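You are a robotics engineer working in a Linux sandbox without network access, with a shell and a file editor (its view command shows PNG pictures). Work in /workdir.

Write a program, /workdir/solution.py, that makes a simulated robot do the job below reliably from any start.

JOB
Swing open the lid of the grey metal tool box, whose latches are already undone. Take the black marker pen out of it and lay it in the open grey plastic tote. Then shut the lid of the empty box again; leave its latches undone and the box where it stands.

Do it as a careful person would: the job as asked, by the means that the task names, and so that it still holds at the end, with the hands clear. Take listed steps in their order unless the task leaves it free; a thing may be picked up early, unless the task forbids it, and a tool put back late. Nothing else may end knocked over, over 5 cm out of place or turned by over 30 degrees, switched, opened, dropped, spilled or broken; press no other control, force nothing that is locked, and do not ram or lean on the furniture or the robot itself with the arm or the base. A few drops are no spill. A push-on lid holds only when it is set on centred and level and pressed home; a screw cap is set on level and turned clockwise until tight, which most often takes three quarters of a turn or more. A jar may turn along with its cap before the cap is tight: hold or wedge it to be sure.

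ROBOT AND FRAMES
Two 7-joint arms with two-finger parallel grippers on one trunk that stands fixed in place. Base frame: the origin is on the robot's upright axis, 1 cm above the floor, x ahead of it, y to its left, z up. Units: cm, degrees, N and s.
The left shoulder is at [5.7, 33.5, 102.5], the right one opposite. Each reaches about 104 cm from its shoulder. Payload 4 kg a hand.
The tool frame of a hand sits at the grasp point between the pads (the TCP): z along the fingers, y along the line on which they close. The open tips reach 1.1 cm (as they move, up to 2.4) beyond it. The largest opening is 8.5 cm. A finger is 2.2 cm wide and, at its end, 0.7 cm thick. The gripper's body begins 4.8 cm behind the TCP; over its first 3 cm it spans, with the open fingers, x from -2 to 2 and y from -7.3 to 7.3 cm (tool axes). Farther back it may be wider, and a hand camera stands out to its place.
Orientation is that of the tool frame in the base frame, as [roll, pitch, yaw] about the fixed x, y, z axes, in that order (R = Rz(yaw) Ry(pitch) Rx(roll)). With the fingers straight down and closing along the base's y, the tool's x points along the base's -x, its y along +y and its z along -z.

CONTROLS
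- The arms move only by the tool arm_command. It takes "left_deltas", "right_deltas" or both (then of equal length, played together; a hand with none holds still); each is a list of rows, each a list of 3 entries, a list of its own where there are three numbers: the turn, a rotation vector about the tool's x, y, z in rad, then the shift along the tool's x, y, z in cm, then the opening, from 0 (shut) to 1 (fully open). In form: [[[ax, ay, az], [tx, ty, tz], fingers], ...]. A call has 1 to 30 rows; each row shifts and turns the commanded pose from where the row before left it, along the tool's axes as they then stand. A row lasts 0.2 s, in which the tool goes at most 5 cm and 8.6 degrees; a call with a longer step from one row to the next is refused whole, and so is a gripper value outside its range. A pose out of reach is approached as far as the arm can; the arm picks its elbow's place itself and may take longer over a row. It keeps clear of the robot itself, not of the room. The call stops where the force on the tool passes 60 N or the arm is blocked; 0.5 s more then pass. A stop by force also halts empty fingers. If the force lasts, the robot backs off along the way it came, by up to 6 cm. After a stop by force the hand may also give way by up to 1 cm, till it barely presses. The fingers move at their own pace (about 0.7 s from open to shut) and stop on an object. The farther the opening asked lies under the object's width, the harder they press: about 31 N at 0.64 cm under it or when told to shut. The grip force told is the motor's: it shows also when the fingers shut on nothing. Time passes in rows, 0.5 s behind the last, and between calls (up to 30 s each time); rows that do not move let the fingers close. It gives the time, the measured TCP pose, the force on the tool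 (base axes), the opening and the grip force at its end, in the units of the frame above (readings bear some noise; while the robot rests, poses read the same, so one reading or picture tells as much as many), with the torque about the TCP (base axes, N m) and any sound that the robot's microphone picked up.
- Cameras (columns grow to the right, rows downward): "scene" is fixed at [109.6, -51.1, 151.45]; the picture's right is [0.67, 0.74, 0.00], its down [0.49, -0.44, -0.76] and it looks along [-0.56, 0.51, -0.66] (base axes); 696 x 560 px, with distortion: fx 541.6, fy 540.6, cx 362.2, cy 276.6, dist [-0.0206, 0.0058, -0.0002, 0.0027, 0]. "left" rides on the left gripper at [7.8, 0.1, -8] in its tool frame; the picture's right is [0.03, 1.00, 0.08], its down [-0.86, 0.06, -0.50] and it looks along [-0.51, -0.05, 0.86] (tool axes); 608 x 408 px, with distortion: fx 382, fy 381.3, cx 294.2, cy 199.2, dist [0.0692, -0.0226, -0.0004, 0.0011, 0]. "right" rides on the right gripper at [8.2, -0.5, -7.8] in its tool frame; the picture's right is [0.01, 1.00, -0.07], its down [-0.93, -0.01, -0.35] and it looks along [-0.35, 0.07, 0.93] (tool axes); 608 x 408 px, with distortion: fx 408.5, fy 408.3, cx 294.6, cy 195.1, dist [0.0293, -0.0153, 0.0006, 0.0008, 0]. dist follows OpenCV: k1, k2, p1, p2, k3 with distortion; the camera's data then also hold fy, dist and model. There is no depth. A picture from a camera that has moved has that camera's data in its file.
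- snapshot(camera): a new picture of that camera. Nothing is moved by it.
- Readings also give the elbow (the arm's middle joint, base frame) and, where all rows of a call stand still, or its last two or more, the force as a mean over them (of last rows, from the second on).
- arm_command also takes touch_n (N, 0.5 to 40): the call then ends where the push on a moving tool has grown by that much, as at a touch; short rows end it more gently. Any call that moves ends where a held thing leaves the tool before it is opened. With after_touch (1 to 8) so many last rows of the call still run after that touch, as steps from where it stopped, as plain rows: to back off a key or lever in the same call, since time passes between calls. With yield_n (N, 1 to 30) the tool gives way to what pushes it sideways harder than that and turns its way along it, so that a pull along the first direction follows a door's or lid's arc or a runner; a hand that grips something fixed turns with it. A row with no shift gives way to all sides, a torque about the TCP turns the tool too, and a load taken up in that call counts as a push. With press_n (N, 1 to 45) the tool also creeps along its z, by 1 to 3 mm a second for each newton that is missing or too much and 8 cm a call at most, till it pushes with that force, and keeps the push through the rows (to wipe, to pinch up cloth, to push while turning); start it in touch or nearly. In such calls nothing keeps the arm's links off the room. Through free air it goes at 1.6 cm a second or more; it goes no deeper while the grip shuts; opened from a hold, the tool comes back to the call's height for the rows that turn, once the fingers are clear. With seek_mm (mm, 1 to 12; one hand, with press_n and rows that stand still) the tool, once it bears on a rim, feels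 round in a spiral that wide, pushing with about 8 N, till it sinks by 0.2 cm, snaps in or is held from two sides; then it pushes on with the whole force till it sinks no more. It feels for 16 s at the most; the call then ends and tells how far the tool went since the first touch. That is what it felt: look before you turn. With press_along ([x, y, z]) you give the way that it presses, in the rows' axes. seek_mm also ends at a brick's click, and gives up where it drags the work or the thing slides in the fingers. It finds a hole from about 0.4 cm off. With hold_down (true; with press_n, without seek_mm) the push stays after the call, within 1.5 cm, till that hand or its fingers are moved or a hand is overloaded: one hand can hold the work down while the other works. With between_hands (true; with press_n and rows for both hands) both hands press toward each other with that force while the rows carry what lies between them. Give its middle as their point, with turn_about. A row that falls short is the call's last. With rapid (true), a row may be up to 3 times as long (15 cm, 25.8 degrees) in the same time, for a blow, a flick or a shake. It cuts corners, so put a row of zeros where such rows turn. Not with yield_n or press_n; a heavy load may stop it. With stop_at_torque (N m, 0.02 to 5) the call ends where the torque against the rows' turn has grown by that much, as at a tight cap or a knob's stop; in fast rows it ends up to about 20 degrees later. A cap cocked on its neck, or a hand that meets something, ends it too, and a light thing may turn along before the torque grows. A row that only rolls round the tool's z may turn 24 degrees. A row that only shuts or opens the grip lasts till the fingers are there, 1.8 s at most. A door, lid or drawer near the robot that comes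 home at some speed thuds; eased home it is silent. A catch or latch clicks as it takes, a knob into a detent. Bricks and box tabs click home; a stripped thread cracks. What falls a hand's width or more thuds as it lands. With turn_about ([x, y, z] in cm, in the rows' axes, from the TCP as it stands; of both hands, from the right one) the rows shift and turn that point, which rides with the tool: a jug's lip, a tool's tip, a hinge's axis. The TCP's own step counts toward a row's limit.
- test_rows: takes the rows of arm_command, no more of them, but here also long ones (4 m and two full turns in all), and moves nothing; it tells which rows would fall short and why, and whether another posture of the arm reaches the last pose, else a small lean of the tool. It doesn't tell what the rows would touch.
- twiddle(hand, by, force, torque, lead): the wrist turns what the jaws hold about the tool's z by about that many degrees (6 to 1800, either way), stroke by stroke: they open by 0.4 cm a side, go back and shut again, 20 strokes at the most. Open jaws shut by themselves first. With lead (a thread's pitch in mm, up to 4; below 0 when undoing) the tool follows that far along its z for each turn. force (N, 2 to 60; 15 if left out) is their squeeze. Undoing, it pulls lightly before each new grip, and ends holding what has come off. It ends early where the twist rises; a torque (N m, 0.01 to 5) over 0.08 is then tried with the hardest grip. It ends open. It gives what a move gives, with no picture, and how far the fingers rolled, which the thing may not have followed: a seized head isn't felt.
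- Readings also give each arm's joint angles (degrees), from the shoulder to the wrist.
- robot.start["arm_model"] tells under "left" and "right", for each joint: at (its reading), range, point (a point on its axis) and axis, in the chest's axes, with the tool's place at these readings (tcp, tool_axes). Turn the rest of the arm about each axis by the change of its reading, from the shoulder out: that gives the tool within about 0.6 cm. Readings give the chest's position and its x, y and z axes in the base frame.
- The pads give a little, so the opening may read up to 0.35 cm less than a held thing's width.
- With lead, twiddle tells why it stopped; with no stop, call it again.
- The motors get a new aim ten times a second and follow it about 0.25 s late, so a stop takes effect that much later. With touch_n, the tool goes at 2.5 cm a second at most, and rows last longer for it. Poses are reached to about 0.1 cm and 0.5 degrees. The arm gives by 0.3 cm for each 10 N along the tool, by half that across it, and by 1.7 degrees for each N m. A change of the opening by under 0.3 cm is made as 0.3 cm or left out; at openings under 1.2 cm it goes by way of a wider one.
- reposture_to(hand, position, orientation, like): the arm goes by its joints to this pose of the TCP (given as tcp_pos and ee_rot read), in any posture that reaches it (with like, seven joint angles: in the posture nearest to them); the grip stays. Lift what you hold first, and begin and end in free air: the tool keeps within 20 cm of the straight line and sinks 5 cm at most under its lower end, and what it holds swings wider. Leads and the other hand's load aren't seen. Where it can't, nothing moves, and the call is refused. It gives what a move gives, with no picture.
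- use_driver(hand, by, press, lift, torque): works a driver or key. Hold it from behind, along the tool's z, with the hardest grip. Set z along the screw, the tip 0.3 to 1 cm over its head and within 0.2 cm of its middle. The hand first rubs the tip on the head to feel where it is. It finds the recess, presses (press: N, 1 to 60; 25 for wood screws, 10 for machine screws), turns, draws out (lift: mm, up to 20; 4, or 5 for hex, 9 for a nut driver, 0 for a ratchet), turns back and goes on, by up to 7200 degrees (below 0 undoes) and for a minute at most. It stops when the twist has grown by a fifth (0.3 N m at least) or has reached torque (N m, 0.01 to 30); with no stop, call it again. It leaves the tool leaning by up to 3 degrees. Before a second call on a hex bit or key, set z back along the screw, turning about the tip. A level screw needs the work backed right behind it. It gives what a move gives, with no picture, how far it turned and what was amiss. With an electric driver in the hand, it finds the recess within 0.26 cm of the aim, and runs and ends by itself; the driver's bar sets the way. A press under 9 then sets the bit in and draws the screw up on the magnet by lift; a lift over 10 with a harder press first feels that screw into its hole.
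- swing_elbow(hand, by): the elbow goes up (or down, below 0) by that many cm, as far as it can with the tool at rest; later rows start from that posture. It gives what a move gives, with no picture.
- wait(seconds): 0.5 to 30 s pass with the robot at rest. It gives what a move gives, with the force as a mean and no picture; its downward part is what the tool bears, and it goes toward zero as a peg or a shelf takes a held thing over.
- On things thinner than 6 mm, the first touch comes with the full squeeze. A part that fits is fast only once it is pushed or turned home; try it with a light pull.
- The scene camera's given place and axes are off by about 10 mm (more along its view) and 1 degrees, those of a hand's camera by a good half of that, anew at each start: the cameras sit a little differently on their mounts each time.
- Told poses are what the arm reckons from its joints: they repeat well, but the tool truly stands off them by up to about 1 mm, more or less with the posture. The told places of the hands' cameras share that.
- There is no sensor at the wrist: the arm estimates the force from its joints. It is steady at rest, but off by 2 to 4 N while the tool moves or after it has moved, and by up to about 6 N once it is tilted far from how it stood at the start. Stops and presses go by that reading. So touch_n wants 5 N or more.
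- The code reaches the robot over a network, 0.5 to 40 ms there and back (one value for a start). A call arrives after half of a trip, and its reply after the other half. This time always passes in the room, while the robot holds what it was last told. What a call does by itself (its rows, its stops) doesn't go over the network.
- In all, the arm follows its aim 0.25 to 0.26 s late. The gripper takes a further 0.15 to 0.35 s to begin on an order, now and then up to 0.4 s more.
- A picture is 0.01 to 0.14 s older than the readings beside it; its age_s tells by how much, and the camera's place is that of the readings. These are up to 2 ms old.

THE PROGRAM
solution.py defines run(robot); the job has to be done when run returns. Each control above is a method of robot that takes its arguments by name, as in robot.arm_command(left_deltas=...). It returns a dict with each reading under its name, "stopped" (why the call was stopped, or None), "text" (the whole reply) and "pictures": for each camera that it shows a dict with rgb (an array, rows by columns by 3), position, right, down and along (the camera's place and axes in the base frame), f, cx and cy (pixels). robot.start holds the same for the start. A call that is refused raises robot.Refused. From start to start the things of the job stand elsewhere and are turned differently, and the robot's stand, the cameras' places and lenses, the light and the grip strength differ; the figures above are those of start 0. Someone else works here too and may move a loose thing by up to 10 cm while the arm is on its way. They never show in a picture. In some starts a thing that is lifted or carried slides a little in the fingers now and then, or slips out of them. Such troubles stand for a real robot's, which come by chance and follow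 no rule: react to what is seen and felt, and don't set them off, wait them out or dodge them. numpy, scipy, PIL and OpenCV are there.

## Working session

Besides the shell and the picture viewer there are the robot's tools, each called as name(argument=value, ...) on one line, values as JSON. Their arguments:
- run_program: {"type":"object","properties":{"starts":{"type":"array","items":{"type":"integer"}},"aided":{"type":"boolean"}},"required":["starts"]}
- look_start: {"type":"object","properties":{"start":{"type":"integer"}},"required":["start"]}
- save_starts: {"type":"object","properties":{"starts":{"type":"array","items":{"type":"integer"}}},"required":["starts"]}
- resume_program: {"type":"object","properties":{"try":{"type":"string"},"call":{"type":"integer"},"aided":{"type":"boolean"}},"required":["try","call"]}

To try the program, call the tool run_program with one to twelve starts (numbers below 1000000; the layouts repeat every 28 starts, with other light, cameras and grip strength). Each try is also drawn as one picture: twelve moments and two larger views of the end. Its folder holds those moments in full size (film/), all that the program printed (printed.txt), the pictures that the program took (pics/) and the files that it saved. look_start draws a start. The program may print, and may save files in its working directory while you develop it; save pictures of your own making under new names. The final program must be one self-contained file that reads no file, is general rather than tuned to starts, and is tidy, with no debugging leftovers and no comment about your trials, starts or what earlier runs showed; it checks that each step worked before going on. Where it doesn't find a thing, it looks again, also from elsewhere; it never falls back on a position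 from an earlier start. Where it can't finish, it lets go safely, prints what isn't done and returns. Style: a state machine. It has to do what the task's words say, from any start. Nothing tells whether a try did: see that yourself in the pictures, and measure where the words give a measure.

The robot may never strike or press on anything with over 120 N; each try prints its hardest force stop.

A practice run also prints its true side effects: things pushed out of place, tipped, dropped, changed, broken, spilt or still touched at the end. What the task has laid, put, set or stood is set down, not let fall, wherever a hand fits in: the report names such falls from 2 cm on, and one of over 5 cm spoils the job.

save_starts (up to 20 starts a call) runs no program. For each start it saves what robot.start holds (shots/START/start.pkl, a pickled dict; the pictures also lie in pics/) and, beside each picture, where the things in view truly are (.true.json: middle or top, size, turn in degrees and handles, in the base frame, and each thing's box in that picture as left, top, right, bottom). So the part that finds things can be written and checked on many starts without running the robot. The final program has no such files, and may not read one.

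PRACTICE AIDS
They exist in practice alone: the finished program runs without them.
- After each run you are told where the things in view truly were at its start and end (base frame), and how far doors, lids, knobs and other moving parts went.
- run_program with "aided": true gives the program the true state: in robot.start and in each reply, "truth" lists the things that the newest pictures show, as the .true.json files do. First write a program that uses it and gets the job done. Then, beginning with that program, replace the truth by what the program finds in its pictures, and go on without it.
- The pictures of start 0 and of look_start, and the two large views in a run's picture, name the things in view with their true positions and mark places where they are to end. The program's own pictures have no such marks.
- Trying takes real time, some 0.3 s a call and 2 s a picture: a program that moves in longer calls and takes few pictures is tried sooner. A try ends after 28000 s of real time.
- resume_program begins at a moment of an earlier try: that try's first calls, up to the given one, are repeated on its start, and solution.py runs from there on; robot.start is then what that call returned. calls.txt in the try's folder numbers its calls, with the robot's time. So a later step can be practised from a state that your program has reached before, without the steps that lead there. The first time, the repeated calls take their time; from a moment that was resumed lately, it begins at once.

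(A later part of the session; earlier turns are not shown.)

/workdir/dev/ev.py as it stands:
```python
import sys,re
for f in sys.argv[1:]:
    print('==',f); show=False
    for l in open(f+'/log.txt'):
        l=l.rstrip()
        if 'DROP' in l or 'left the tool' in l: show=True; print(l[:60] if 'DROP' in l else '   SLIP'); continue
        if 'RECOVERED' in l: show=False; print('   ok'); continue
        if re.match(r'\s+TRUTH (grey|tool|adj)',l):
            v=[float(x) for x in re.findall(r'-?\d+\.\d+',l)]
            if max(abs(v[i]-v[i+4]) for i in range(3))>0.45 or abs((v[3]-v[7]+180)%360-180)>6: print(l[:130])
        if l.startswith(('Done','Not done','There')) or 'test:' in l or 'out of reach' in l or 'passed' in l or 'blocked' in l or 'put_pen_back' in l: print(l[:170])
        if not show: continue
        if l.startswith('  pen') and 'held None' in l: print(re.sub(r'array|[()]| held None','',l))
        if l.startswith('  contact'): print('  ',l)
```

run_program(starts=[41,42,43,44,40,47], aided=true)

```text
start 41: the program ran to its end; ended at 260 s after 191 calls; force stops 0; side effects: tote was pushed out of place; tool box was pushed out of place; picture: runs/015_start41/film.png
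truly, at the start (base frame, cm): tool box lid middle [59.7, 21.7, 90.4], turned to -0.0 degrees (shut 0.0, open 105.0); grey tote middle [62.6, -23.9, 81.1], turned -85.0 degrees; right tool box latch middle [49.8, 8.2, 84.5], turned to 80.0 degrees (shut 0.0, open 80.0); left tool box latch middle [49.5, 30.3, 84.5], turned to 80.0 degrees (shut 0.0, open 80.0); adjustable spanner middle [72.6, -28.2, 85.2], turned -135.0 degrees
truly, at the end (base frame, cm): tool box lid middle [76.3, 38.4, 95.7], turned to 105.0 degrees (shut 0.0, open 105.0); marker pen middle [60.6, 22.3, 82.1], turned -90.0 degrees; grey tote middle [59.2, 1.1, 81.1], turned -93.0 degrees; motor switch middle [83.6, -39.7, 81.1], turned to 8.0 degrees (shut 8.0, open -8.0); grey rubber string middle [79.6, -25.4, 75.1]; black rubber string middle [75.9, -7.6, 75.1]
truly, parts that move: tool box lid turns from 0 (shut) to 105 (open) degrees: -0 at the start, -0 to 105 on the way, 105 at the end; right tool box latch turns from 0 (shut) to 80 (open) degrees: 80 at the start, 80 to 80 on the way, 80 at the end; left tool box latch turns from 0 (shut) to 80 (open) degrees: 80 at the start, 80 to 80 on the way, 80 at the end; motor switch turns from 8 (shut) to -8 (open) degrees: 8 at the start, 8 to 8 on the way, 8 at the end; lamp switch turns from 8 (shut) to -8 (open) degrees: -8 at the start, -8 to -8 on the way, -8 at the end; reset key slides from 0 (shut) to 3 (open) mm: -0 at the start, -0 to -0 on the way, -0 at the end
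The pen has slipped out of the fingers.
Not done: the marker pen isn't laid in the tote; the lid isn't shut

start 42: the program ran to its end; ended at 609 s after 425 calls; force stops 0; side effects: none; picture: runs/015_start42/film.png
truly, at the start (base frame, cm): tool box lid middle [58.0, 31.2, 91.7], turned to -0.0 degrees (shut 0.0, open 105.0); grey tote middle [64.7, -14.3, 81.8], turned -83.0 degrees; right tool box latch middle [48.4, 16.6, 85.5], turned to 80.0 degrees (shut 0.0, open 80.0); left tool box latch middle [47.0, 39.6, 85.5], turned to 80.0 degrees (shut 0.0, open 80.0); tool box middle [58.3, 31.2, 82.1], turned -176.0 degrees
truly, at the end (base frame, cm): tool box lid middle [58.1, 31.3, 91.7], turned to -0.0 degrees (shut 0.0, open 105.0); marker pen middle [66.6, -19.4, 77.1], turned -69.0 degrees; grey tote middle [64.7, -14.3, 81.8], turned -83.0 degrees; left tool box latch middle [47.1, 39.8, 85.5], turned to 80.0 degrees (shut 0.0, open 80.0); right tool box latch middle [48.5, 16.8, 85.5], turned to 80.0 degrees (shut 0.0, open 80.0); tool box middle [58.4, 31.4, 82.1], turned -177.0 degrees
truly, parts that move: tool box lid turns from 0 (shut) to 105 (open) degrees: -0 at the start, -0 to 105 on the way, -0 at the end; right tool box latch turns from 0 (shut) to 80 (open) degrees: 80 at the start, 80 to 80 on the way, 80 at the end; left tool box latch turns from 0 (shut) to 80 (open) degrees: 80 at the start, 80 to 80 on the way, 80 at the end; bench scale tare button slides from 0 (shut) to 2 (open) mm: -0 at the start, -0 to -0 on the way, -0 at the end; motor switch turns from 8 (shut) to -8 (open) degrees: 8 at the start, 8 to 8 on the way, 8 at the end; lamp switch turns from 8 (shut) to -8 (open) degrees: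 -8 at the start, -8 to -8 on the way, -8 at the end; reset key slides from 0 (shut) to 3 (open) mm: -0 at the start, -0 to -0 on the way, -0 at the end
The pen has slipped out of the fingers.
The pen has slipped out of the fingers.
The pen has slipped out of the fingers.
The pen has slipped out of the fingers.
The pen has slipped out of the fingers.
Done: the pen is in the tote, the lid is shut.

start 43: the program ran to its end; ended at 302 s after 210 calls; force stops 0; side effects: none; picture: runs/015_start43/film.png
truly, at the start (base frame, cm): tool box lid middle [58.6, 21.2, 92.2], turned to -0.0 degrees (shut 0.0, open 105.0); grey tote middle [61.9, -21.6, 82.0], turned -88.0 degrees; right tool box latch middle [49.6, 6.5, 86.1], turned to 80.0 degrees (shut 0.0, open 80.0); left tool box latch middle [47.5, 29.2, 86.1], turned to 80.0 degrees (shut 0.0, open 80.0)
truly, at the end (base frame, cm): tool box lid middle [58.9, 21.5, 92.2], turned to -0.0 degrees (shut 0.0, open 105.0); marker pen middle [51.4, -22.9, 77.7], turned -95.0 degrees; grey tote middle [61.9, -21.6, 82.0], turned -88.0 degrees; adjustable spanner middle [71.0, -26.4, 86.8], turned -152.0 degrees; left tool box latch middle [47.7, 29.4, 86.1], turned to 80.0 degrees (shut 0.0, open 80.0); grey rubber string middle [77.0, -25.9, 76.4]; black rubber string middle [73.9, -8.0, 76.4]; motor switch middle [80.5, -40.3, 82.4], turned to 8.0 degrees (shut 8.0, open -8.0); tool box middle [59.1, 21.5, 82.7], turned -174.0 degrees; lamp switch middle [80.9, -48.4, 82.4], turned to -8.0 degrees (shut 8.0, open -8.0)
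truly, parts that move: tool box lid turns from 0 (shut) to 105 (open) degrees: -0 at the start, -0 to 105 on the way, -0 at the end; right tool box latch turns from 0 (shut) to 80 (open) degrees: 80 at the start, 80 to 80 on the way, 80 at the end; left tool box latch turns from 0 (shut) to 80 (open) degrees: 80 at the start, 80 to 80 on the way, 80 at the end; motor switch turns from 8 (shut) to -8 (open) degrees: 8 at the start, 8 to 8 on the way, 8 at the end; lamp switch turns from 8 (shut) to -8 (open) degrees: -8 at the start, -8 to -8 on the way, -8 at the end; reset key slides from 0 (shut) to 3 (open) mm: -0 at the start, -0 to -0 on the way, -0 at the end; bench scale tare button slides from 0 (shut) to 2 (open) mm: -0 at the start, -0 to -0 on the way, -0 at the end
The pen has slipped out of the fingers.
The pen has slipped out of the fingers.
Not done: the marker pen isn't laid in the tote

start 44: the program ran to its end; ended at 765 s after 533 calls; force stops 0; side effects: none; picture: runs/015_start44/film.png
truly, at the start (base frame, cm): tool box lid middle [58.2, 22.3, 89.6], turned to -0.0 degrees (shut 0.0, open 105.0); grey tote middle [61.5, -22.5, 81.4], turned -87.0 degrees; left tool box latch middle [48.8, 30.6, 84.0], turned to 80.0 degrees (shut 0.0, open 80.0); right tool box latch middle [48.6, 9.8, 84.0], turned to 80.0 degrees (shut 0.0, open 80.0); tool box middle [58.4, 22.3, 81.0], turned 180.0 degrees
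truly, at the end (base frame, cm): tool box lid middle [58.7, 22.5, 89.6], turned to -0.0 degrees (shut 0.0, open 105.0); marker pen middle [60.2, -20.6, 76.4], turned 92.0 degrees; grey tote middle [61.5, -22.5, 81.4], turned -87.0 degrees; left tool box latch middle [49.3, 30.8, 84.0], turned to 80.0 degrees (shut 0.0, open 80.0); right tool box latch middle [49.1, 10.0, 84.0], turned to 80.0 degrees (shut 0.0, open 80.0); tool box middle [58.9, 22.5, 81.0], turned 179.0 degrees; bench scale tare button middle [76.4, 21.4, 77.0], slid to -0.0 (shut 0.0, open 0.2)
truly, parts that move: tool box lid turns from 0 (shut) to 105 (open) degrees: -0 at the start, -0 to 105 on the way, -0 at the end; left tool box latch turns from 0 (shut) to 80 (open) degrees: 80 at the start, 80 to 80 on the way, 80 at the end; right tool box latch turns from 0 (shut) to 80 (open) degrees: 80 at the start, 80 to 80 on the way, 80 at the end; bench scale tare button slides from 0 (shut) to 2 (open) mm: -0 at the start, -0 to -0 on the way, -0 at the end; motor switch turns from 8 (shut) to -8 (open) degrees: 8 at the start, 8 to 8 on the way, 8 at the end; lamp switch turns from 8 (shut) to -8 (open) degrees: -8 at the start, -8 to -8 on the way, -8 at the end; reset key slides from 0 (shut) to 3 (open) mm: -0 at the start, -0 to -0 on the way, -0 at the end
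The pen has slipped out of the fingers.
The pen has slipped out of the fingers.
The pen has slipped out of the fingers.
The pen has slipped out of the fingers.
The pen has slipped out of the fingers.
Done: the pen is in the tote, the lid is shut.

start 40: the program ran to its end; ended at 1113 s after 712 calls; force stops 1, the hardest at 72 N; side effects: tote was pushed out of place; picture: runs/015_start40/film.png
truly, at the start (base frame, cm): tool box lid middle [63.0, 23.3, 90.0], turned to -0.0 degrees (shut 0.0, open 105.0); grey tote middle [58.6, -27.3, 81.1], turned 86.0 degrees; adjustable spanner middle [49.4, -21.4, 85.6], turned 36.0 degrees; right tool box latch middle [52.6, 11.2, 84.3], turned to 80.0 degrees (shut 0.0, open 80.0); black rubber string middle [74.4, -10.4, 75.5]
truly, at the end (base frame, cm): tool box lid middle [64.2, 25.5, 90.0], turned to -0.0 degrees (shut 0.0, open 105.0); marker pen middle [58.8, -11.8, 76.5], turned 115.0 degrees; grey tote middle [58.2, -10.5, 81.1], turned 85.0 degrees; left tool box latch middle [55.5, 34.7, 84.3], turned to 80.0 degrees (shut 0.0, open 80.0); right tool box latch middle [53.3, 13.8, 84.3], turned to 80.0 degrees (shut 0.0, open 80.0); tool box middle [64.4, 25.4, 81.2], turned 174.0 degrees; bench scale tare button middle [82.0, 23.3, 77.3], slid to -0.0 (shut 0.0, open 0.2)
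truly, parts that move: tool box lid turns from 0 (shut) to 105 (open) degrees: -0 at the start, -0 to 105 on the way, -0 at the end; right tool box latch turns from 0 (shut) to 80 (open) degrees: 80 at the start, 80 to 80 on the way, 80 at the end; left tool box latch turns from 0 (shut) to 80 (open) degrees: 80 at the start, 80 to 80 on the way, 80 at the end; bench scale tare button slides from 0 (shut) to 2 (open) mm: -0 at the start, -0 to -0 on the way, -0 at the end; motor switch turns from 8 (shut) to -8 (open) degrees: 8 at the start, 8 to 8 on the way, 8 at the end; lamp switch turns from 8 (shut) to -8 (open) degrees: -8 at the start, -8 to -8 on the way, -8 at the end; reset key slides from 0 (shut) to 3 (open) mm: -0 at the start, -0 to -0 on the way, -0 at the end
The pen has slipped out of the fingers.
The pen has slipped out of the fingers.
The pen has slipped out of the fingers.
The pen has slipped out of the fingers.
The pen has slipped out of the fingers.
The pen has slipped out of the fingers.
The pen has slipped out of the fingers.
Done: the pen is in the tote, the lid is shut.

start 47: the program ran to its end; ended at 571 s after 405 calls; force stops 1, the hardest at 80 N; side effects: tool box was pushed out of place; ink pad was pushed out of place; tote was pushed out of place; marker was dropped, not set down; marker pen was let fall 14 cm into its place; picture: runs/015_start47/film.png
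truly, at the start (base frame, cm): tool box lid middle [63.5, 23.3, 91.4], turned to -0.0 degrees (shut 0.0, open 105.0); grey tote middle [65.1, -18.5, 82.3], turned -89.0 degrees; right tool box latch middle [53.6, 10.2, 85.6], turned to 80.0 degrees (shut 0.0, open 80.0); left tool box latch middle [53.6, 31.8, 85.6], turned to 80.0 degrees (shut 0.0, open 80.0); adjustable spanner middle [74.4, -23.5, 86.6], turned -137.0 degrees
truly, at the end (base frame, cm): tool box lid middle [81.0, 45.7, 96.6], turned to 105.0 degrees (shut 0.0, open 105.0); marker pen middle [63.8, 7.6, 77.5], turned 99.0 degrees; grey tote middle [63.0, 11.0, 82.3], turned -97.0 degrees; right tool box latch middle [54.4, 35.8, 85.6], turned to 80.0 degrees (shut 0.0, open 80.0)
truly, parts that move: tool box lid turns from 0 (shut) to 105 (open) degrees: -0 at the start, -0 to 105 on the way, 105 at the end; right tool box latch turns from 0 (shut) to 80 (open) degrees: 80 at the start, 80 to 80 on the way, 80 at the end; left tool box latch turns from 0 (shut) to 80 (open) degrees: 80 at the start, 80 to 80 on the way, 80 at the end; bench scale tare button slides from 0 (shut) to 2 (open) mm: -0 at the start, -0 to -0 on the way, -0 at the end; motor switch turns from 8 (shut) to -8 (open) degrees: 8 at the start, 8 to 8 on the way, 8 at the end; lamp switch turns from 8 (shut) to -8 (open) degrees: -8 at the start, -8 to -8 on the way, -8 at the end; reset key slides from 0 (shut) to 3 (open) mm: -0 at the start, -0 to -0 on the way, -0 at the end
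The pen has slipped out of the fingers.
The pen has slipped out of the fingers.
The pen has slipped out of the fingers.
The pen has slipped out of the fingers.
The pen has slipped out of the fingers.
Not done: the marker pen isn't laid in the tote; the lid isn't shut
```

```bash
cd /workdir && python3 dev/ev.py runs/015_start{41,42,43,44,40,47} | cut -c1-170; grep -B9 -m1 "TRUTH grey tote" runs/015_start41/log.txt | cut -c1-170
```

```text
== runs/015_start41
   DROP at 3.3 gap 8.1
  pen [55.61, -1.74, 75.91], -6, 0 true [55.7, -1.7, 75.8] -6.0
     contact left 3.1 [-6, 30, 0] 2.6 along -5.8 (0, 0, 0) [0. 0. 5.] again False
  pen [55.64, -1.74, 75.91], -6, 0 true [55.7, -1.7, 75.8] -6.0
     contact left 2.9 [-6, 30, 0] 2.6 along -5.8 (0, 0, 0) [0. 0. 5.] again True
  pen [ 64.66, -27.99,  76.26], -71, 0 true [64.8, -28.0, 76.2] -71.0
   ok
      TRUTH grey tote [62.6, -23.9, 81.1] -85.0 -> [59.2, 1.1, 81.1] -93.0 [75.0, 87.2]
      TRUTH tool box [60.3, 21.7, 81.2] -179.0 -> [61.0, 39.2, 81.2] 177.0 [75.0, 87.4]
      TRUTH adjustable spanner [72.6, -28.2, 85.2] -135.0 -> [68.7, 2.0, 83.3] -93.0 [74.3, 92.3]
      TRUTH adjustable spanner [68.7, 2.0, 83.3] -93.0 -> [68.8, 6.7, 77.4] -93.0 [73.9, 81.0]
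Not done: the marker pen isn't laid in the tote; the lid isn't shut
== runs/015_start42
   DROP at 5.4 gap 7.9
  pen [61.87,  5.26, 88.98], -89, -1 true [61.8, 5.3, 89.0] -88.0
     contact left 6.0 [-89, 10, 0] 4.4 along -1.4 (0, 0, 0) [0. 0. 5.] again False
  pen [ 62.85, -10.39,  76.82], -84, 0 true [62.7, -10.4, 77.1] -84.0
   ok
   DROP at 13.4 gap 7.9
  pen [67.4 , -0.02, 76.82], -159, 0 true [67.4, 0.1, 77.2] -159.0
     contact left 0.6 [21, 19, -14] 2.6 along 5.9 (0, 0, 0) [0. 0. 5.] again False
  pen [ 64.95, -16.51,  76.82], 97, 0 true [65.0, -16.4, 77.1] 97.0
   ok
   DROP at -0.4 gap 7.8
  pen [63.31, 17.48, 76.93], 141, 0 true [63.4, 17.6, 76.9] 141.0
     contact left 5.3 [-40, 10, 0] 4.4 along 5.7 (0, 0, 0) [0. 0. 5.] again False
  pen [ 64.64, -14.55,  76.84], 112, 0 true [64.8, -14.5, 77.0] 113.0
   ok
   DROP at 7.9 gap 7.6
  pen [61.81,  5.86, 88.76], 96, 1 true [61.9, 5.9, 88.8] 97.0
     contact left 6.2 [-84, 10, -1] 4.4 along -0.1 (0, 0, 0) [0. 0. 5.] again False
  pen [ 62.64, -10.6 ,  76.83], 96, 0 true [62.8, -10.6, 77.0] 96.0
   ok
   DROP at 11.1 gap 7.9
  pen [53.69,  6.38, 76.5 ], 18, 0 true [53.7, 6.3, 76.7] 18.0
     contact left 3.3 [19, 30, 0] 4.4 along -5.8 (0, 0, 0) [-2.85 -0.93  5.2 ] again False
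  pen [ 66.65, -19.54,  76.85], -69, 0 true [66.6, -19.4, 77.1] -69.0
Done: the pen is in the tote, the lid is shut.
== runs/015_start43
   DROP at -6.2 gap 5.4
  pen [59.62,  8.89, 77.58], -87, 0 true [59.5, 8.8, 77.7] -87.0
     contact left 6.0 [-87, 22, 0] 4.4 along -1.5 (0, 0, 0) [0. 0. 5.] again False
  pen [ 60.19, -19.58,  77.5 ], -88, 0 true [60.0, -19.7, 77.8] -87.0
   ok
    test: right hand would fall short: row 7, 8 (row 7: joint 6, 7 at its end (1 is at the shoulder); short by 2.1 cm and 21.0 degrees; another posture of the arm reaches
    arm r 211.4 [51.43, -23.85, 103.94] F [-1.4, 2.4, -1.5] w 8.48 q [16, 46, 5, 46, 3, 118, 92] 105.0  right hand out of reach, approached as far as the arm can:row 4 (r
    test: left hand would fall short: row 6, 7, 8 (row 6: the arm would meet the other arm; short by 0.7 cm and 0.0 degrees; no clear posture reaches the last pose from h
    test: left hand would fall short: row 7, 8 (row 7: the arm would meet the other arm; short by 9.6 cm and 4.0 degrees; no clear posture reaches the last pose from here
    test: left hand would fall short: row 7, 8 (row 7: the arm would meet the other arm; short by 9.1 cm and 4.0 degrees; no clear posture reaches the last pose from here
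    test: left hand would fall short: row 7, 8 (row 7: the arm would meet the other arm; short by 9.1 cm and 4.0 degrees; no clear posture reaches the last pose from here
Not done: the marker pen isn't laid in the tote
== runs/015_start44
   ok
   DROP at -5.2 gap 9.4
  pen [58.8 , 11.76, 76.32], -91, 0 true [58.8, 11.7, 76.5] -92.0
     contact left 6.3 [-92, 22, 0] 4.4 along -0.0 (0, 0, 0) [0. 0. 5.] again False
  pen [ 60.22, -20.59,  76.27], -88, 0 true [60.2, -20.6, 76.6] -88.0
   ok
   DROP at 14.7 gap 9.5
  pen [ 60.59, -19.96,  76.28], 93, 0 true [60.7, -19.9, 76.4] 93.0
     contact left 6.0 [-87, 22, 0] 4.4 along 0.0 (0, 0, 0) [-0.11  2.25  5.56] again False
  pen [ 59.92, -20.68,  76.28], 92, 0 true [60.0, -20.7, 76.4] 93.0
   ok
   DROP at 2.0 gap 9.3
  pen [60.25, 16.8 , 76.34], -99, 0 true [60.4, 16.8, 76.4] -99.0
     contact left 4.8 [80, 20, 0] 4.4 along 3.3 (0, 0, 0) [0. 0. 5.] again False
    test: left hand would fall short: row 5, 6, 7, 8, 9 (row 5: joint 4 at its end (1 is at the shoulder); short by 1.6 cm and 0.0 degrees; another posture of the arm rea
  pen [ 63.21, -22.4 ,  76.29], 138, 0 true [63.1, -22.5, 76.4] 137.0
   ok
   DROP at 9.7 gap 9.5
  pen [58.74, -0.05, 81.6 ], -85, -59 true [58.7, -0.1, 81.3] -83.0
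     contact left 4.8 [-89, -10, -3] 4.4 along 0.4 (0, 0, 0) [0. 0. 5.] again False
  pen [58.73, -0.05, 81.18], -83, -60 true [58.7, -0.1, 81.3] -83.0
     contact left 4.7 [-89, -10, -3] 4.4 along 0.4 (0, 0, 0) [0. 0. 5.] again True
    test: left hand would fall short: row 5, 6, 7 (row 5: joint 4 at its end (1 is at the shoulder); short by 0.5 cm and 0.0 degrees; another posture of the arm reaches t
  pen [ 64.96, -28.25,  76.28], -57, 0 true [64.9, -28.3, 76.5] -56.0
   ok
   DROP at 2.1 gap 9.5
  pen [59.31, 17.89, 76.33], 89, 0 true [59.2, 17.8, 76.3] 89.0
     contact left 5.7 [-91, 22, 0] 4.4 along 0.0 (0, 0, 0) [0. 0. 5.] again False
  pen [ 60.32, -20.56,  76.28], 93, 0 true [60.2, -20.6, 76.4] 92.0
Done: the pen is in the tote, the lid is shut.
== runs/015_start40
   SLIP
  pen [67.14, 12.78, 76.52], -90, 0 true [67.0, 12.8, 76.7] -90.0
     contact left 1.1 [-90, 19, -14] 3.2 along -5.9 (0, 0, 0) [0. 0. 5.] again False
   SLIP
  pen [69.89, 12.59, 76.52], -91, 0 true [70.0, 12.6, 76.5] -91.0
     contact left -2.1 [-47, 29, -10] 0.0 along -0.3 [-2.45  0.49  0.  ] [0. 0. 5.] again False
  pen [69.7 , 12.67, 76.52], -91, 0 true [69.8, 12.6, 76.6] -91.0
     contact left -2.0 [56, 13, 24] 0.0 along 0.0 [-2.45  0.47  0.  ] [0. 0. 5.] again True
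  pen [69.46, 12.63, 76.51], -91, 0 true [69.5, 12.6, 76.6] -92.0
     contact left -2.0 [106, -7, 26] 0.0 along 0.0 [-2.44  0.52  0.  ] [0. 0. 5.] again True
  pen [69.18, 12.65, 76.51], -91, 0 true [69.3, 12.6, 76.7] -92.0
     contact left -2.0 [72, 7, 26] 0.0 along 0.0 [-2.45  0.52  0.  ] [0. 0. 5.] again True
  pen [68.71, 12.81, 76.52], -91, 0 true [68.7, 12.8, 76.7] -92.0
     contact left -1.2 [-91, 0, -22] 2.6 along -5.7 (0, 0, 0) [0. 0. 5.] again True
  pen [ 64.07, -27.67,  76.47], -78, 0 true [64.1, -27.6, 76.6] -78.0
   ok
   DROP at 12.7 gap 15.6
  pen [53.54, -3.79, 76.11], -90, 0 true [53.5, -3.8, 76.2] -90.0
     contact left -1.0 [-90, 28, -22] 2.6 along 0.2 (0, 0, 0) [-1.93  3.01  4.82] again False
  pen [ 61.92, -25.52,  76.47], -80, 0 true [61.8, -25.5, 76.6] -80.0
   ok
   DROP at 7.9 gap 15.7
  pen [68.09,  1.46, 76.12], -166, 0 true [68.2, 1.2, 76.4] -163.0
     contact left 1.2 [17, 27, -14] 2.6 along 4.1 (0, 0, 0) [0. 0. 5.] again False
    test: left hand would fall short: row 6, 7, 8 (row 6: joint 4 at its end (1 is at the shoulder); short by 2.5 cm and 0.0 degrees; another posture of the arm reaches t
    test: left hand would fall short: row 6, 7, 8 (row 6: joint 4 at its end (1 is at the shoulder); short by 2.5 cm and 0.0 degrees; another posture of the arm reaches t
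    test: left hand would fall short: row 6, 7, 8 (row 6: joint 4 at its end (1 is at the shoulder); short by 2.5 cm and 0.0 degrees; another posture of the arm reaches t
    test: left hand would fall short: row 6, 7 (row 6: joint 4 at its end (1 is at the shoulder); short by 2.5 cm and 0.0 degrees; another posture of the arm reaches the 
    test: left hand would fall short: row 6, 7, 8 (row 6: joint 4 at its end (1 is at the shoulder); short by 2.5 cm and 0.0 degrees; another posture of the arm reaches t
    test: left hand would fall short: row 6, 7, 8 (row 6: joint 4 at its end (1 is at the shoulder); short by 2.5 cm and 0.0 degrees; another posture of the arm reaches t
    test: left hand would fall short: row 6, 7, 8 (row 6: joint 4 at its end (1 is at the shoulder); short by 2.5 cm and 0.0 degrees; another posture of the arm reaches t
    test: left hand would fall short: row 6, 7 (row 6: joint 4 at its end (1 is at the shoulder); short by 2.5 cm and 0.0 degrees; another posture of the arm reaches the 
    test: left hand would fall short: row 6, 7 (row 6: joint 4 at its end (1 is at the shoulder); short by 2.5 cm and 0.0 degrees; another posture of the arm reaches the 
    test: left hand would fall short: row 6, 7 (row 6: joint 4 at its end (1 is at the shoulder); short by 2.5 cm and 0.0 degrees; another posture of the arm reaches the 
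    test: left hand would fall short: row 6, 7 (row 6: joint 4 at its end (1 is at the shoulder); short by 2.5 cm and 0.0 degrees; another posture of the arm reaches the 
    test: left hand would fall short: row 6, 7, 8 (row 6: joint 4 at its end (1 is at the shoulder); short by 2.5 cm and 0.0 degrees; another posture of the arm reaches t
    test: left hand would fall short: row 6, 7 (row 6: joint 4 at its end (1 is at the shoulder); short by 2.5 cm and 0.0 degrees; another posture of the arm reaches the 
STATE put_pen_back
  pen [68.25,  1.17, 76.12], -164, 0 true [68.3, 1.1, 76.4] -165.0
     contact left 1.3 [15, 40, 0] 4.4 along 5.9 (0, 0, 0) [0. 0. 5.] again True
  pen [ 62.63, -31.58,  76.47], 100, 0 true [62.6, -31.6, 76.7] 100.0
   ok
      TRUTH grey tote [58.6, -27.3, 81.1] 86.0 -> [58.9, -25.8, 81.1] 87.0 [75.3, 86.9]
      TRUTH adjustable spanner [49.4, -21.4, 85.6] 36.0 -> [49.6, -20.2, 85.6] 38.0 [75.7, 95.5]
   DROP at -1.6 gap 15.4
  pen [63.04, 10.04, 79.25], 81, -63 true [62.8, 8.8, 82.0] 83.0
     contact left 5.4 [82, -30, 0] 4.4 along 0.3 (0, 0, 0) [0. 0. 5.] again False
  pen [62.81,  8.67, 82.  ], 83, -62 true [62.8, 8.8, 82.0] 83.0
     contact left 5.3 [85, -30, 1] 4.4 along 0.3 (0, 0, 0) [0. 0. 5.] again False
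  pen [ 61.73, -28.08,  76.47], -77, 0 true [61.8, -28.0, 76.7] -78.0
   ok
      TRUTH grey tote [58.9, -25.8, 81.1] 87.0 -> [57.3, -10.3, 81.1] 84.0 [75.3, 86.9]
      TRUTH tool box [63.9, 23.2, 81.2] 176.0 -> [64.3, 25.3, 81.2] 174.0 [75.3, 87.1]
      TRUTH adjustable spanner [49.6, -20.2, 85.6] 37.0 -> [49.4, -15.5, 77.8] 94.0 [74.2, 81.3]
   DROP at 16.0 gap 14.1
  pen [65.13, -8.93, 76.11], -101, 0 true [65.1, -9.0, 76.5] -101.0
      TRUTH grey tote [57.4, -10.3, 81.1] 84.0 -> [58.0, -10.5, 81.1] 85.0 [75.3, 86.9]
      TRUTH adjustable spanner [49.6, -15.6, 77.8] 95.0 -> [50.1, -15.7, 77.8] 95.0 [74.2, 81.3]
     contact right 3.9 [-101, -10, -7] 4.4 along 4.5 (0, 0, 0) [0. 0. 5.] again False
    arm r 940.0 [60.07, -24.27, 85.26] F [-0.5, 0.3, 4.3] w 1.83 q [12, 43, 13, 82, -21, 58, -54] 105.0 stopped in row 5 (right hand): the force on the tool passed its li
  pen [56.36, -4.63, 76.46], -65, 0 true [56.5, -4.7, 76.6] -66.0
   ok
   DROP at 1.5 gap -0.1
  pen [64.29, 17.45, 76.51], 82, 0 true [64.4, 18.1, 76.5] 83.0
     contact left 5.1 [-98, 0, -7] 4.4 along 3.3 (0, 0, 0) [0. 0. 5.] again False
  pen [ 58.71, -11.8 ,  76.46], 114, 0 true [58.8, -11.8, 76.5] 115.0
Done: the pen is in the tote, the lid is shut.
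== runs/015_start47
   DROP at 1.3 gap 5.7
  pen [70.09, 15.48, 77.48], 75, 0 true [69.9, 15.6, 77.5] 76.0
     contact left -0.1 [75, 0, 22] 2.6 along -5.7 (0, 0, 0) [0. 0. 5.] again False
  pen [ 66.71, -14.59,  77.42], -28, 0 true [66.7, -14.4, 77.5] -29.0
   ok
   DROP at 7.8 gap 5.7
  pen [63.66,  0.68, 88.91], -90, 2 true [63.7, 0.7, 89.0] -90.0
     contact left 5.1 [-89, 22, 0] 4.4 along 5.9 (0, 0, 0) [0. 0. 5.] again False
  pen [63.62,  0.64, 88.98], -90, 1 true [63.7, 0.7, 89.0] -90.0
     contact left 5.4 [-89, 22, 0] 4.4 along -1.3 (0, 0, 0) [0. 0. 5.] again True
  pen [ 65.03, -16.6 ,  77.44], -76, 0 true [65.1, -16.5, 77.5] -76.0
   ok
   DROP at 3.3 gap 5.8
  pen [63.52, 15.06, 77.53], 90, 0 true [63.6, 15.1, 77.6] 91.0
     contact left 6.3 [-90, 22, 0] 4.4 along 0.0 (0, 0, 0) [0. 0. 5.] again False
  pen [ 65.97, -18.4 ,  77.46], 105, 0 true [66.0, -18.3, 77.6] 106.0
   ok
      TRUTH grey tote [65.1, -18.5, 82.3] -89.0 -> [62.9, 10.9, 82.3] -97.0 [76.3, 88.3]
      TRUTH tool box [63.7, 23.3, 82.4] -180.0 -> [66.0, 47.4, 82.4] 173.0 [76.3, 88.4]
      TRUTH adjustable spanner [74.4, -23.5, 86.6] -137.0 -> [70.6, -1.2, 84.4] 85.0 [75.4, 93.4]
    arm l 401.4 [64.18, 23.66, 85.1] F [-3.3, -1.1, 4.3] w 1.73 q [-30, 68, -71, 73, 44, 67, 60] 105.0 stopped in row 4 (left hand): the force on the tool passed its limi
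      TRUTH adjustable spanner [70.6, -1.2, 84.4] 85.0 -> [70.8, -0.5, 84.2] 84.0 [75.4, 92.9]
   DROP at -5.2 gap 4.2
    arm l 437.1 [64.26, 14.78, 98.22] F [0.6, 1.1, 0.8] w 5.04 q [36, 69, 39, 13, 2, 117, 73] 105.0  left hand out of reach, approached as far as the arm can:row 3 (row 3
  pen [64.02, 18.71, 77.53], 98, 0 true [64.0, 18.8, 77.5] 99.0
     contact left 6.4 [-82, 22, 0] 4.4 along 0.0 (0, 0, 0) [0. 0. 5.] again False
  pen [63.95, 18.77, 77.51], 98, 0 true [64.0, 18.7, 77.5] 98.0
  pen [64.07, 18.72, 77.53], 98, 0 true [64.0, 18.7, 77.5] 98.0
     contact left 5.8 [-82, 10, 0] 4.4 along -0.0 (0, 0, 0) [0. 0. 5.] again True
   DROP at -4.5 gap 0.6
  pen [63.49,  7.52, 77.53], 97, 0 true [63.5, 7.5, 77.5] 98.0
     contact left 5.3 [-83, 22, 0] 4.4 along 4.5 (0, 0, 0) [0. 0. 5.] again False
STATE put_pen_back
Not done: the marker pen isn't laid in the tote; the lid isn't shut
   RECOVERED
    arm l 193.7 [64.44, -26.99, 83.3] F [-1.1, -0.9, 0.3] w 4.45 q [30, 75, -50, 34, 39, 53, 19] 105.0 
    arm l 194.5 [64.44, -26.96, 79.83] F [0.5, 1.3, 0.4] w 4.45 q [29, 78, -52, 35, 42, 50, 18] 105.0 
    arm l 196.3 [64.43, -27.1, 78.34] F [-0.2, 1.7, 1.5] w 4.45 q [29, 79, -51, 35, 42, 49, 18] 105.0 
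    arm l 197.8 [64.47, -27.02, 78.39] F [-0.5, 1.0, 0.9] w 1.68 q [29, 79, -51, 36, 42, 49, 18] 105.0 
    arm l 198.9 [64.43, -27.1, 83.45] F [-0.9, 0.2, -1.5] w 1.68 q [30, 76, -52, 33, 40, 54, 19] 105.0 
      TRUTH marker pen [64.9, -27.9, 76.2] -71.0 -> [64.9, -28.0, 81.3] -71.0 [80.0, 82.6]
    arm l 203.4 [60.18, 22.86, 93.12] F [0.1, 0.7, 1.6] w 1.68 q [-38, 62, -76, 78, 33, 67, 62] 105.0 
      TRUTH marker pen [64.9, -28.0, 81.3] -71.0 -> [60.3, 21.8, 91.1] -89.0 [88.4, 93.7]
      TRUTH grey tote [62.6, -23.9, 81.1] -85.0 -> [59.2, 1.1, 81.1] -93.0 [75.0, 87.2]
```

```bash
cd /workdir && grep -B3 -A7 "STATE draw_pen" runs/015_start40/log.txt | sed 's/q \[[^]]*\]//' | cut -c1-130 | head -36; grep -A12 "RECOVERED" runs/015_start43/log.txt | cut -c1-150 | head -30
```

```text
    arm l 211.0 [68.37, 13.52, 80.88] F [-1.2, 0.9, -1.4] w 0.0  105.0 
    shot 29 left
  contact left -2.1 [-47, 29, -10] 0.0 along -0.3 [-2.45  0.49  0.  ] [0. 0. 5.] again False
STATE draw_pen
    arm l 215.7 [68.43, 13.48, 79.61] F [-2.2, 1.1, -0.3] w 0.0  105.0 stopped in row 15 (left hand): the force on the tool change
    arm l 218.2 [65.98, 13.89, 79.35] F [-1.6, 0.8, -1.4] w 0.0  105.0 
      TRUTH marker pen [70.0, 12.6, 76.5] -91.0 -> [69.8, 12.6, 76.6] -91.0 [75.6, 77.6]
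    arm l 219.5 [68.35, 13.38, 80.52] F [-1.7, 0.5, -1.4] w 0.0  105.0 
    arm l 221.2 [68.4, 13.51, 95.09] F [-1.9, 1.6, 0.2] w 0.0  105.0 
STATE find_pen
    arm l 224.2 [61.07, 19.2, 111.95] F [-2.0, 1.7, -0.3] w 8.53  105.0 
--
    arm l 249.9 [68.09, 12.6, 80.96] F [-0.8, 0.7, 0.3] w 0.0  105.0 
    shot 34 left
  contact left -2.0 [56, 13, 24] 0.0 along 0.0 [-2.45  0.47  0.  ] [0. 0. 5.] again True
STATE draw_pen
    arm l 255.4 [68.13, 12.51, 79.43] F [-2.2, 1.0, 0.6] w 0.0  105.0 stopped in row 19 (left hand): the force on the tool changed
    arm l 257.9 [65.68, 12.93, 79.3] F [-1.8, 0.2, 0.2] w 0.0  105.0 
      TRUTH marker pen [69.8, 12.6, 76.6] -91.0 -> [69.5, 12.6, 76.6] -92.0 [75.4, 77.9]
    arm l 259.0 [68.04, 12.63, 80.72] F [-1.8, 1.4, -0.1] w 0.0  105.0 
    arm l 260.7 [68.07, 12.56, 95.26] F [-0.9, 0.0, -0.2] w 0.0  105.0 
STATE find_pen
    arm l 264.9 [61.2, 19.09, 112.13] F [-1.1, -0.4, 0.1] w 8.53  105.0 
--
    arm l 292.0 [67.92, 12.59, 81.04] F [-1.7, 1.1, 0.7] w 0.0  105.0 
    shot 39 left
  contact left -2.0 [106, -7, 26] 0.0 along 0.0 [-2.44  0.52  0.  ] [0. 0. 5.] again True
STATE draw_pen
    arm l 297.4 [68.05, 12.57, 79.53] F [-1.6, 1.3, 1.3] w 0.0  105.0 stopped in row 19 (left hand): the force on the tool changed
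    arm l 299.9 [65.5, 13.05, 79.35] F [-0.6, -0.8, -0.6] w 0.0  105.0 
      TRUTH marker pen [69.6, 12.6, 76.6] -91.0 -> [69.3, 12.6, 76.7] -92.0 [75.3, 78.1]
    arm l 301.1 [67.82, 12.55, 80.68] F [-1.6, 0.5, -1.1] w 0.0  105.0 
    arm l 302.8 [67.88, 12.52, 95.18] F [-0.5, 0.4, 0.0] w 0.0  105.0 
STATE find_pen
    arm l 308.1 [61.29, 19.12, 112.06] F [-0.8, 0.1, 0.2] w 8.53  105.0 
--
   RECOVERED
    arm l 171.8 [60.11, -19.03, 94.84] F [1.2, -0.7, 1.8] w 4.44 q [32, 60, -21, 33, 2, 74, 47] 105.0 
    arm l 173.1 [60.12, -19.1, 81.07] F [0.4, -0.6, 0.8] w 4.44 q [30, 66, -21, 46, 2, 55, 50] 105.0 
      TRUTH marker pen [60.0, -19.7, 77.8] -87.0 -> [52.1, -22.9, 77.7] -101.0 [76.7, 78.7]
    arm l 174.8 [60.09, -19.09, 79.5] F [0.8, 0.0, 1.1] w 4.44 q [30, 67, -21, 47, 2, 54, 50] 105.0 
      TRUTH marker pen [52.1, -22.9, 77.7] -101.0 -> [51.4, -22.9, 77.7] -95.0 [76.6, 78.8]
    arm l 176.4 [60.08, -19.09, 79.54] F [1.2, -0.1, 1.1] w 0.0 q [30, 67, -21, 47, 2, 54, 50] 105.0 
    arm l 178.3 [60.1, -19.06, 94.8] F [-0.2, -0.2, -0.3] w 0.0 q [32, 60, -21, 33, 2, 74, 47] 105.0 
STATE lost_pen
The pen has slipped out of the fingers.
    arm l 179.6 [60.1, -19.06, 94.85] F [-0.8, -0.2, 0.0] w 3.2 q [32, 60, -21, 33, 2, 74, 47] 105.0 
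    arm l 180.5 [60.12, -19.05, 94.86] F [-0.7, -0.3, 0.0] w 3.2 q [32, 60, -21, 33, 2, 74, 47] 105.0 
STATE find_pen
```

```bash
cd /workdir && cat build.sh && wc -l src/* && cat src/a_head.py src/b_models.py
```

```text
#!/bin/bash
cd /workdir; cat src/*.py > solution.py; for f in "$@"; do cat dev/$f.py >> solution.py; done; python3 -c "import ast;ast.parse(open('solution.py').read())"; wc -l solution.py
   99 src/a_head.py
  153 src/b_models.py
  298 src/c_vision.py
  184 src/d_hand.py
  222 src/e_plan.py
  431 src/f_job.py
 1387 total
"""Open the tool box, move the marker pen from it into the tote, and shut the box again.

The left arm does the work and its camera does the looking. Box and tote are found by
fitting their edges to the pictures; views from several sides also give the error of the
camera's mount. The lid swings freely, so it is held by the two ends of its lifting lip
through the whole swing. Units: cm, degrees, N, s.
"""
from collections import Counter
from dataclasses import dataclass, replace
from functools import cache
from itertools import product

import cv2
import numpy as np
from scipy.optimize import least_squares
from scipy.spatial.transform import Rotation

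# ----------------------------------------------------------------------------- geometry

X, Y, Z = np.eye(3)


def turn(axis, degrees):
    return cv2.Rodrigues(np.radians(float(degrees)) * axis)[0]


def unit(v):
    v = np.asarray(v, float)
    return v / np.maximum(np.linalg.norm(v, axis=-1, keepdims=True), 1e-9)


def wrap(degrees, period=360):
    return (degrees + period / 2) % period - period / 2


def bearing(v):
    return np.degrees(np.arctan2(v[1], v[0]))


def slope(v):
    return np.degrees(np.arctan2(v[2], np.hypot(v[0], v[1])))


@dataclass(frozen=True)
class Place:
    """Where an upright thing stands, how it is turned, and its size against its model."""
    origin: np.ndarray
    yaw: float = 0.0
    scale: float = 1.0

    @property
    def axes(self):
        c, s = np.cos(np.radians(self.yaw)), np.sin(np.radians(self.yaw))
        return np.array([[c, -s, 0], [s, c, 0], [0, 0, 1]])

    def world(self, points):
        return self.origin + self.scale * np.asarray(points, float) @ self.axes.T

    def local(self, points):
        return (np.asarray(points, float) - self.origin) @ self.axes / self.scale

    def changed(self, by):
        """The place after a change of (x, y, z, yaw, scale)."""
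        return Place(self.origin + by[:3], self.yaw + by[3], self.scale + by[4])

    def apart(self, other, lever):
        """How far a point at `lever` from the origin moves at most between two places."""
        return (np.linalg.norm((self.origin - other.origin)[:2])
                + lever * np.radians(abs(wrap(self.yaw - other.yaw))))


@dataclass(frozen=True)
class Pose:
    """A hand's TCP and tool axes."""
    origin: np.ndarray
    axes: np.ndarray

    def world(self, points):
        return self.origin + np.asarray(points, float) @ self.axes.T

    def local(self, points):
        return (np.asarray(points, float) - self.origin) @ self.axes

    def shifted(self, by):
        return Pose(self.origin + by, self.axes)

    def drawn_back(self, by):
        return self.shifted(-by * self.axes[:, 2])

    def at_height(self, z):
        return self.shifted((z - self.origin[2]) * Z)

    def seen_from(self, frame):
        return type(self)(frame.local(self.origin), frame.axes.T @ self.axes)

    def turned_like(self, other):
        return (self.axes * other.axes).sum() > 1 + 2 * np.cos(np.radians(12))


# ------------------------------------------------------------------------ shapes of things

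@dataclass(frozen=True)
class Edge:
    """A straight edge of a model; `dark` points to its darker side where that is known."""
    part: str
    start: tuple
    end: tuple
    samples: int
    dark: tuple = (0, 0, 0)


def rod_edges(part, start, end, radius, samples, eye, dark=1):
    """The two outlines of a round rod as seen from `eye`."""
    start, end = np.array(start, float), np.array(end, float)
    side = radius * unit(np.cross(end - start, eye - start))
    return [Edge(part, start + s, end + s, samples, -dark * unit(s)) for s in (side, -side)]


def frame_edges(part, front, back, half, z, corner, samples, hollow=False):
    """The sides of a level rectangle, without its corners; a hollow one is darker inside."""
    return ([Edge(part, (x, corner - half, z), (x, half - corner, z), samples[0], hollow * inward)
             for x, inward in ((front, X), (back, -X))]
            + [Edge(part, (front + corner, y, z), (back - corner, y, z), samples[1], hollow * inward)
               for y, inward in ((half, -Y), (-half, Y))])


class Box:
    """Proportions of the tool box: origin mid-hinge, x from latches to hinge, z up."""
    FRONT, BACK, HALF = -19.72, -0.21, 20.03
    FOOT, FLOOR, RIM, TOP = -12.35, -11.92, 0.04, 4.1
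    LIP_EDGE, LIP_HALF, LIP_TOP, LIP_UNDER = -21.18, 3.06, 3.04, 2.66
    BAR_X, BAR_Z, BAR_HALF, BAR_RADIUS = -9.96, 7.23, 6.08, 0.49
    WALL, LATCH_HALF, OPEN = 0.27, 14.0, 105.0

    @classmethod
    def shut_edges(cls, eye):
        edges = frame_edges("lid", cls.FRONT, cls.BACK, cls.HALF, cls.TOP, 0.5, (28, 20)) + cls.bar_edges(eye)
        for y in (-cls.BAR_HALF, cls.BAR_HALF):
            if abs(unit(eye - (cls.BAR_X, y, cls.TOP))[0]) > 0.42:
                edges += rod_edges("handle", (cls.BAR_X, y, cls.TOP + 0.2),
                                   (cls.BAR_X, y, cls.TOP + 1.4), cls.BAR_RADIUS, 2, eye)
        if eye[0] < cls.FRONT + 0.3 * (eye[2] - cls.TOP):
            edges.append(Edge("lip", (cls.LIP_EDGE, 0.3 - cls.LIP_HALF, cls.LIP_TOP),
                              (cls.LIP_EDGE, cls.LIP_HALF - 0.3, cls.LIP_TOP), 8))
            edges += [Edge("lip end", (cls.LIP_EDGE + 0.25, y, cls.LIP_TOP),
                           (cls.LIP_EDGE + 1.05, y, cls.LIP_TOP), 3)
                      for y in (-cls.LIP_HALF, cls.LIP_HALF)]
        return edges + cls.front_edges(eye)

    @classmethod
    def open_edges(cls, eye):
        swung = turn(Y, cls.OPEN)
        lid = [Edge(e.part, swung @ e.start, swung @ e.end, e.samples, swung @ e.dark)
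               for e in cls.raised_lid_edges(eye @ swung)]
        if eye[0] > 0:
            return lid
        rim = frame_edges("rim", cls.FRONT + cls.WALL, cls.BACK - cls.WALL, cls.HALF - cls.WALL, cls.RIM,
                          0.5, (28, 20), hollow=True)
        return rim + lid + cls.front_edges(eye)

    @classmethod
    def raised_lid_edges(cls, eye):
        """The lid as seen from before its front, in its own frame."""
        edges = [Edge("lid", (cls.FRONT, -cls.HALF, z), (cls.FRONT, cls.HALF, z), 28) for z in (cls.RIM, cls.TOP)]
        if eye[2] < cls.RIM - 2:
            edges += [Edge("lid side", (cls.FRONT, y, cls.RIM), (cls.BACK, y, cls.RIM), 14, -np.sign(y) * Y)
                      for y in (cls.WALL - cls.HALF, cls.HALF - cls.WALL)]
        if np.interp(cls.FRONT, (eye[0], cls.BAR_X), (eye[2], cls.BAR_Z)) > cls.TOP + cls.BAR_RADIUS:
            edges += cls.bar_edges(eye)
        if np.linalg.norm(eye - (cls.LIP_EDGE, 0, cls.LIP_TOP)) < 25:
            for side, z in ((1, cls.LIP_TOP), (-1, cls.LIP_UNDER)):
                y = side * cls.LIP_HALF
                edges += [Edge("lip", (cls.LIP_EDGE, -0.9 * y, z), (cls.LIP_EDGE, 0.9 * y, z), 8, side * Z),
                          Edge("lip end", (cls.LIP_EDGE, y, cls.LIP_UNDER), (cls.LIP_EDGE, y, cls.LIP_TOP), 3, side * Y)]
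        return edges

    @classmethod
    def bar_edges(cls, eye):
        return rod_edges("handle", (cls.BAR_X, 1.3 - cls.BAR_HALF, cls.BAR_Z),
                         (cls.BAR_X, cls.BAR_HALF - 1.3, cls.BAR_Z), cls.BAR_RADIUS, 14, eye)

    @classmethod
    def front_edges(cls, eye):
        if unit(eye - (cls.FRONT, 0, cls.FOOT))[0] > -0.08:
            return []
        return ([Edge("foot", (cls.FRONT, -cls.HALF, cls.FOOT), (cls.FRONT, cls.HALF, cls.FOOT), 14)]
                + [Edge("corner", (cls.FRONT, y, cls.FOOT + 1), (cls.FRONT, y, cls.RIM - 1), 5)
                   for y in (-cls.HALF, cls.HALF)])


class Tote:
    """Proportions of the tote: origin in the middle of its rim, y along its length."""
    HALF_X, HALF_Y, RIM_WIDTH = 13.37, 17.84, 1.3
    FLOOR_X, FLOOR_Y = 11.0, 15.4
    HEIGHT, FLOOR = 11.9, 0.35

    @classmethod
    def edges(cls, eye):
        x, y, w = cls.HALF_X, cls.HALF_Y, cls.RIM_WIDTH
        return (frame_edges("outer", -x, x, y, -0.1, 3, (20, 16))
                + frame_edges("inner", w - x, x - w, y - w, 0, 2, (20, 16), hollow=True))


class Pads:
    """The fully open finger pads in the tool frame, as the hand's camera sees them."""
    SIDE, INNER, SEAM, OUTER, TIP, ROOT = 1.107, 4.285, 4.432, 4.942, 1.02, -2.65

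    @classmethod
    def edges(cls, eye):
        x, tip, root, edges = cls.SIDE, cls.TIP, cls.ROOT, []
        for s in (-1, 1):
            inner, seam, outer = s * cls.INNER, s * cls.SEAM, s * cls.OUTER
            edges += [Edge("pad", (-x, inner, tip - 0.7), (-x, inner, tip - 2.6), 10, (0, s, 0)),
                      Edge("pad", (-0.6, inner, tip), (0.7, inner, tip), 8, (0, s, 0)),
                      Edge("seam", (x, seam, tip - 0.6), (x, seam, root + 0.3), 10, (0, -s, 0)),
                      Edge("back", (x, outer, tip - 1.6), (x, outer, root + 0.3), 6, (0, s, 0))]
        return edges


class Marker(Pose):
    """The pen, x from its middle to its cap. Its barrel is white; cap and end plug are black."""
    HALF, RADIUS, CAP_FROM, PLUG_TO = 6.75, 0.9, 1.84, -6.0

    @classmethod
    def along(cls, middle, axis):
        return cls(middle, turn(Z, bearing(axis)) @ turn(Y, -slope(axis)))

    @property
    def axis(self):
        return self.axes[:, 0]

    def changed(self, by):
        """The pen after a change of (x, y, z, swivel, tilt)."""
        return Marker(self.origin + by[:3], self.axes @ turn(Z, by[3]) @ turn(Y, by[4]))

    def points(self):
        return self.world(np.linspace(-1, 1, 9)[:, None] * (self.HALF - self.RADIUS) * X)

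    def apart(self, other):
        return np.linalg.norm(self.points() - other.points(), axis=1).max()

    @classmethod
    def edges(cls, eye):
        edges = rod_edges("cap", (cls.CAP_FROM + 0.3, 0, 0), (cls.HALF - 0.6, 0, 0), cls.RADIUS + 0.02, 8, eye)
        edges += rod_edges("barrel", (cls.PLUG_TO + 0.3, 0, 0), (cls.CAP_FROM - 0.3, 0, 0),
                           cls.RADIUS - 0.07, 12, eye, dark=-1)
        near = 0.95 * cls.RADIUS * unit(eye * (0, 1, 1))
        side = 0.35 * unit(np.cross(near, X))
        return edges + [Edge("band", x * X + near - side, x * X + near + side, 4, np.sign(x) * X)
                        for x in (cls.CAP_FROM, cls.PLUG_TO)]
```

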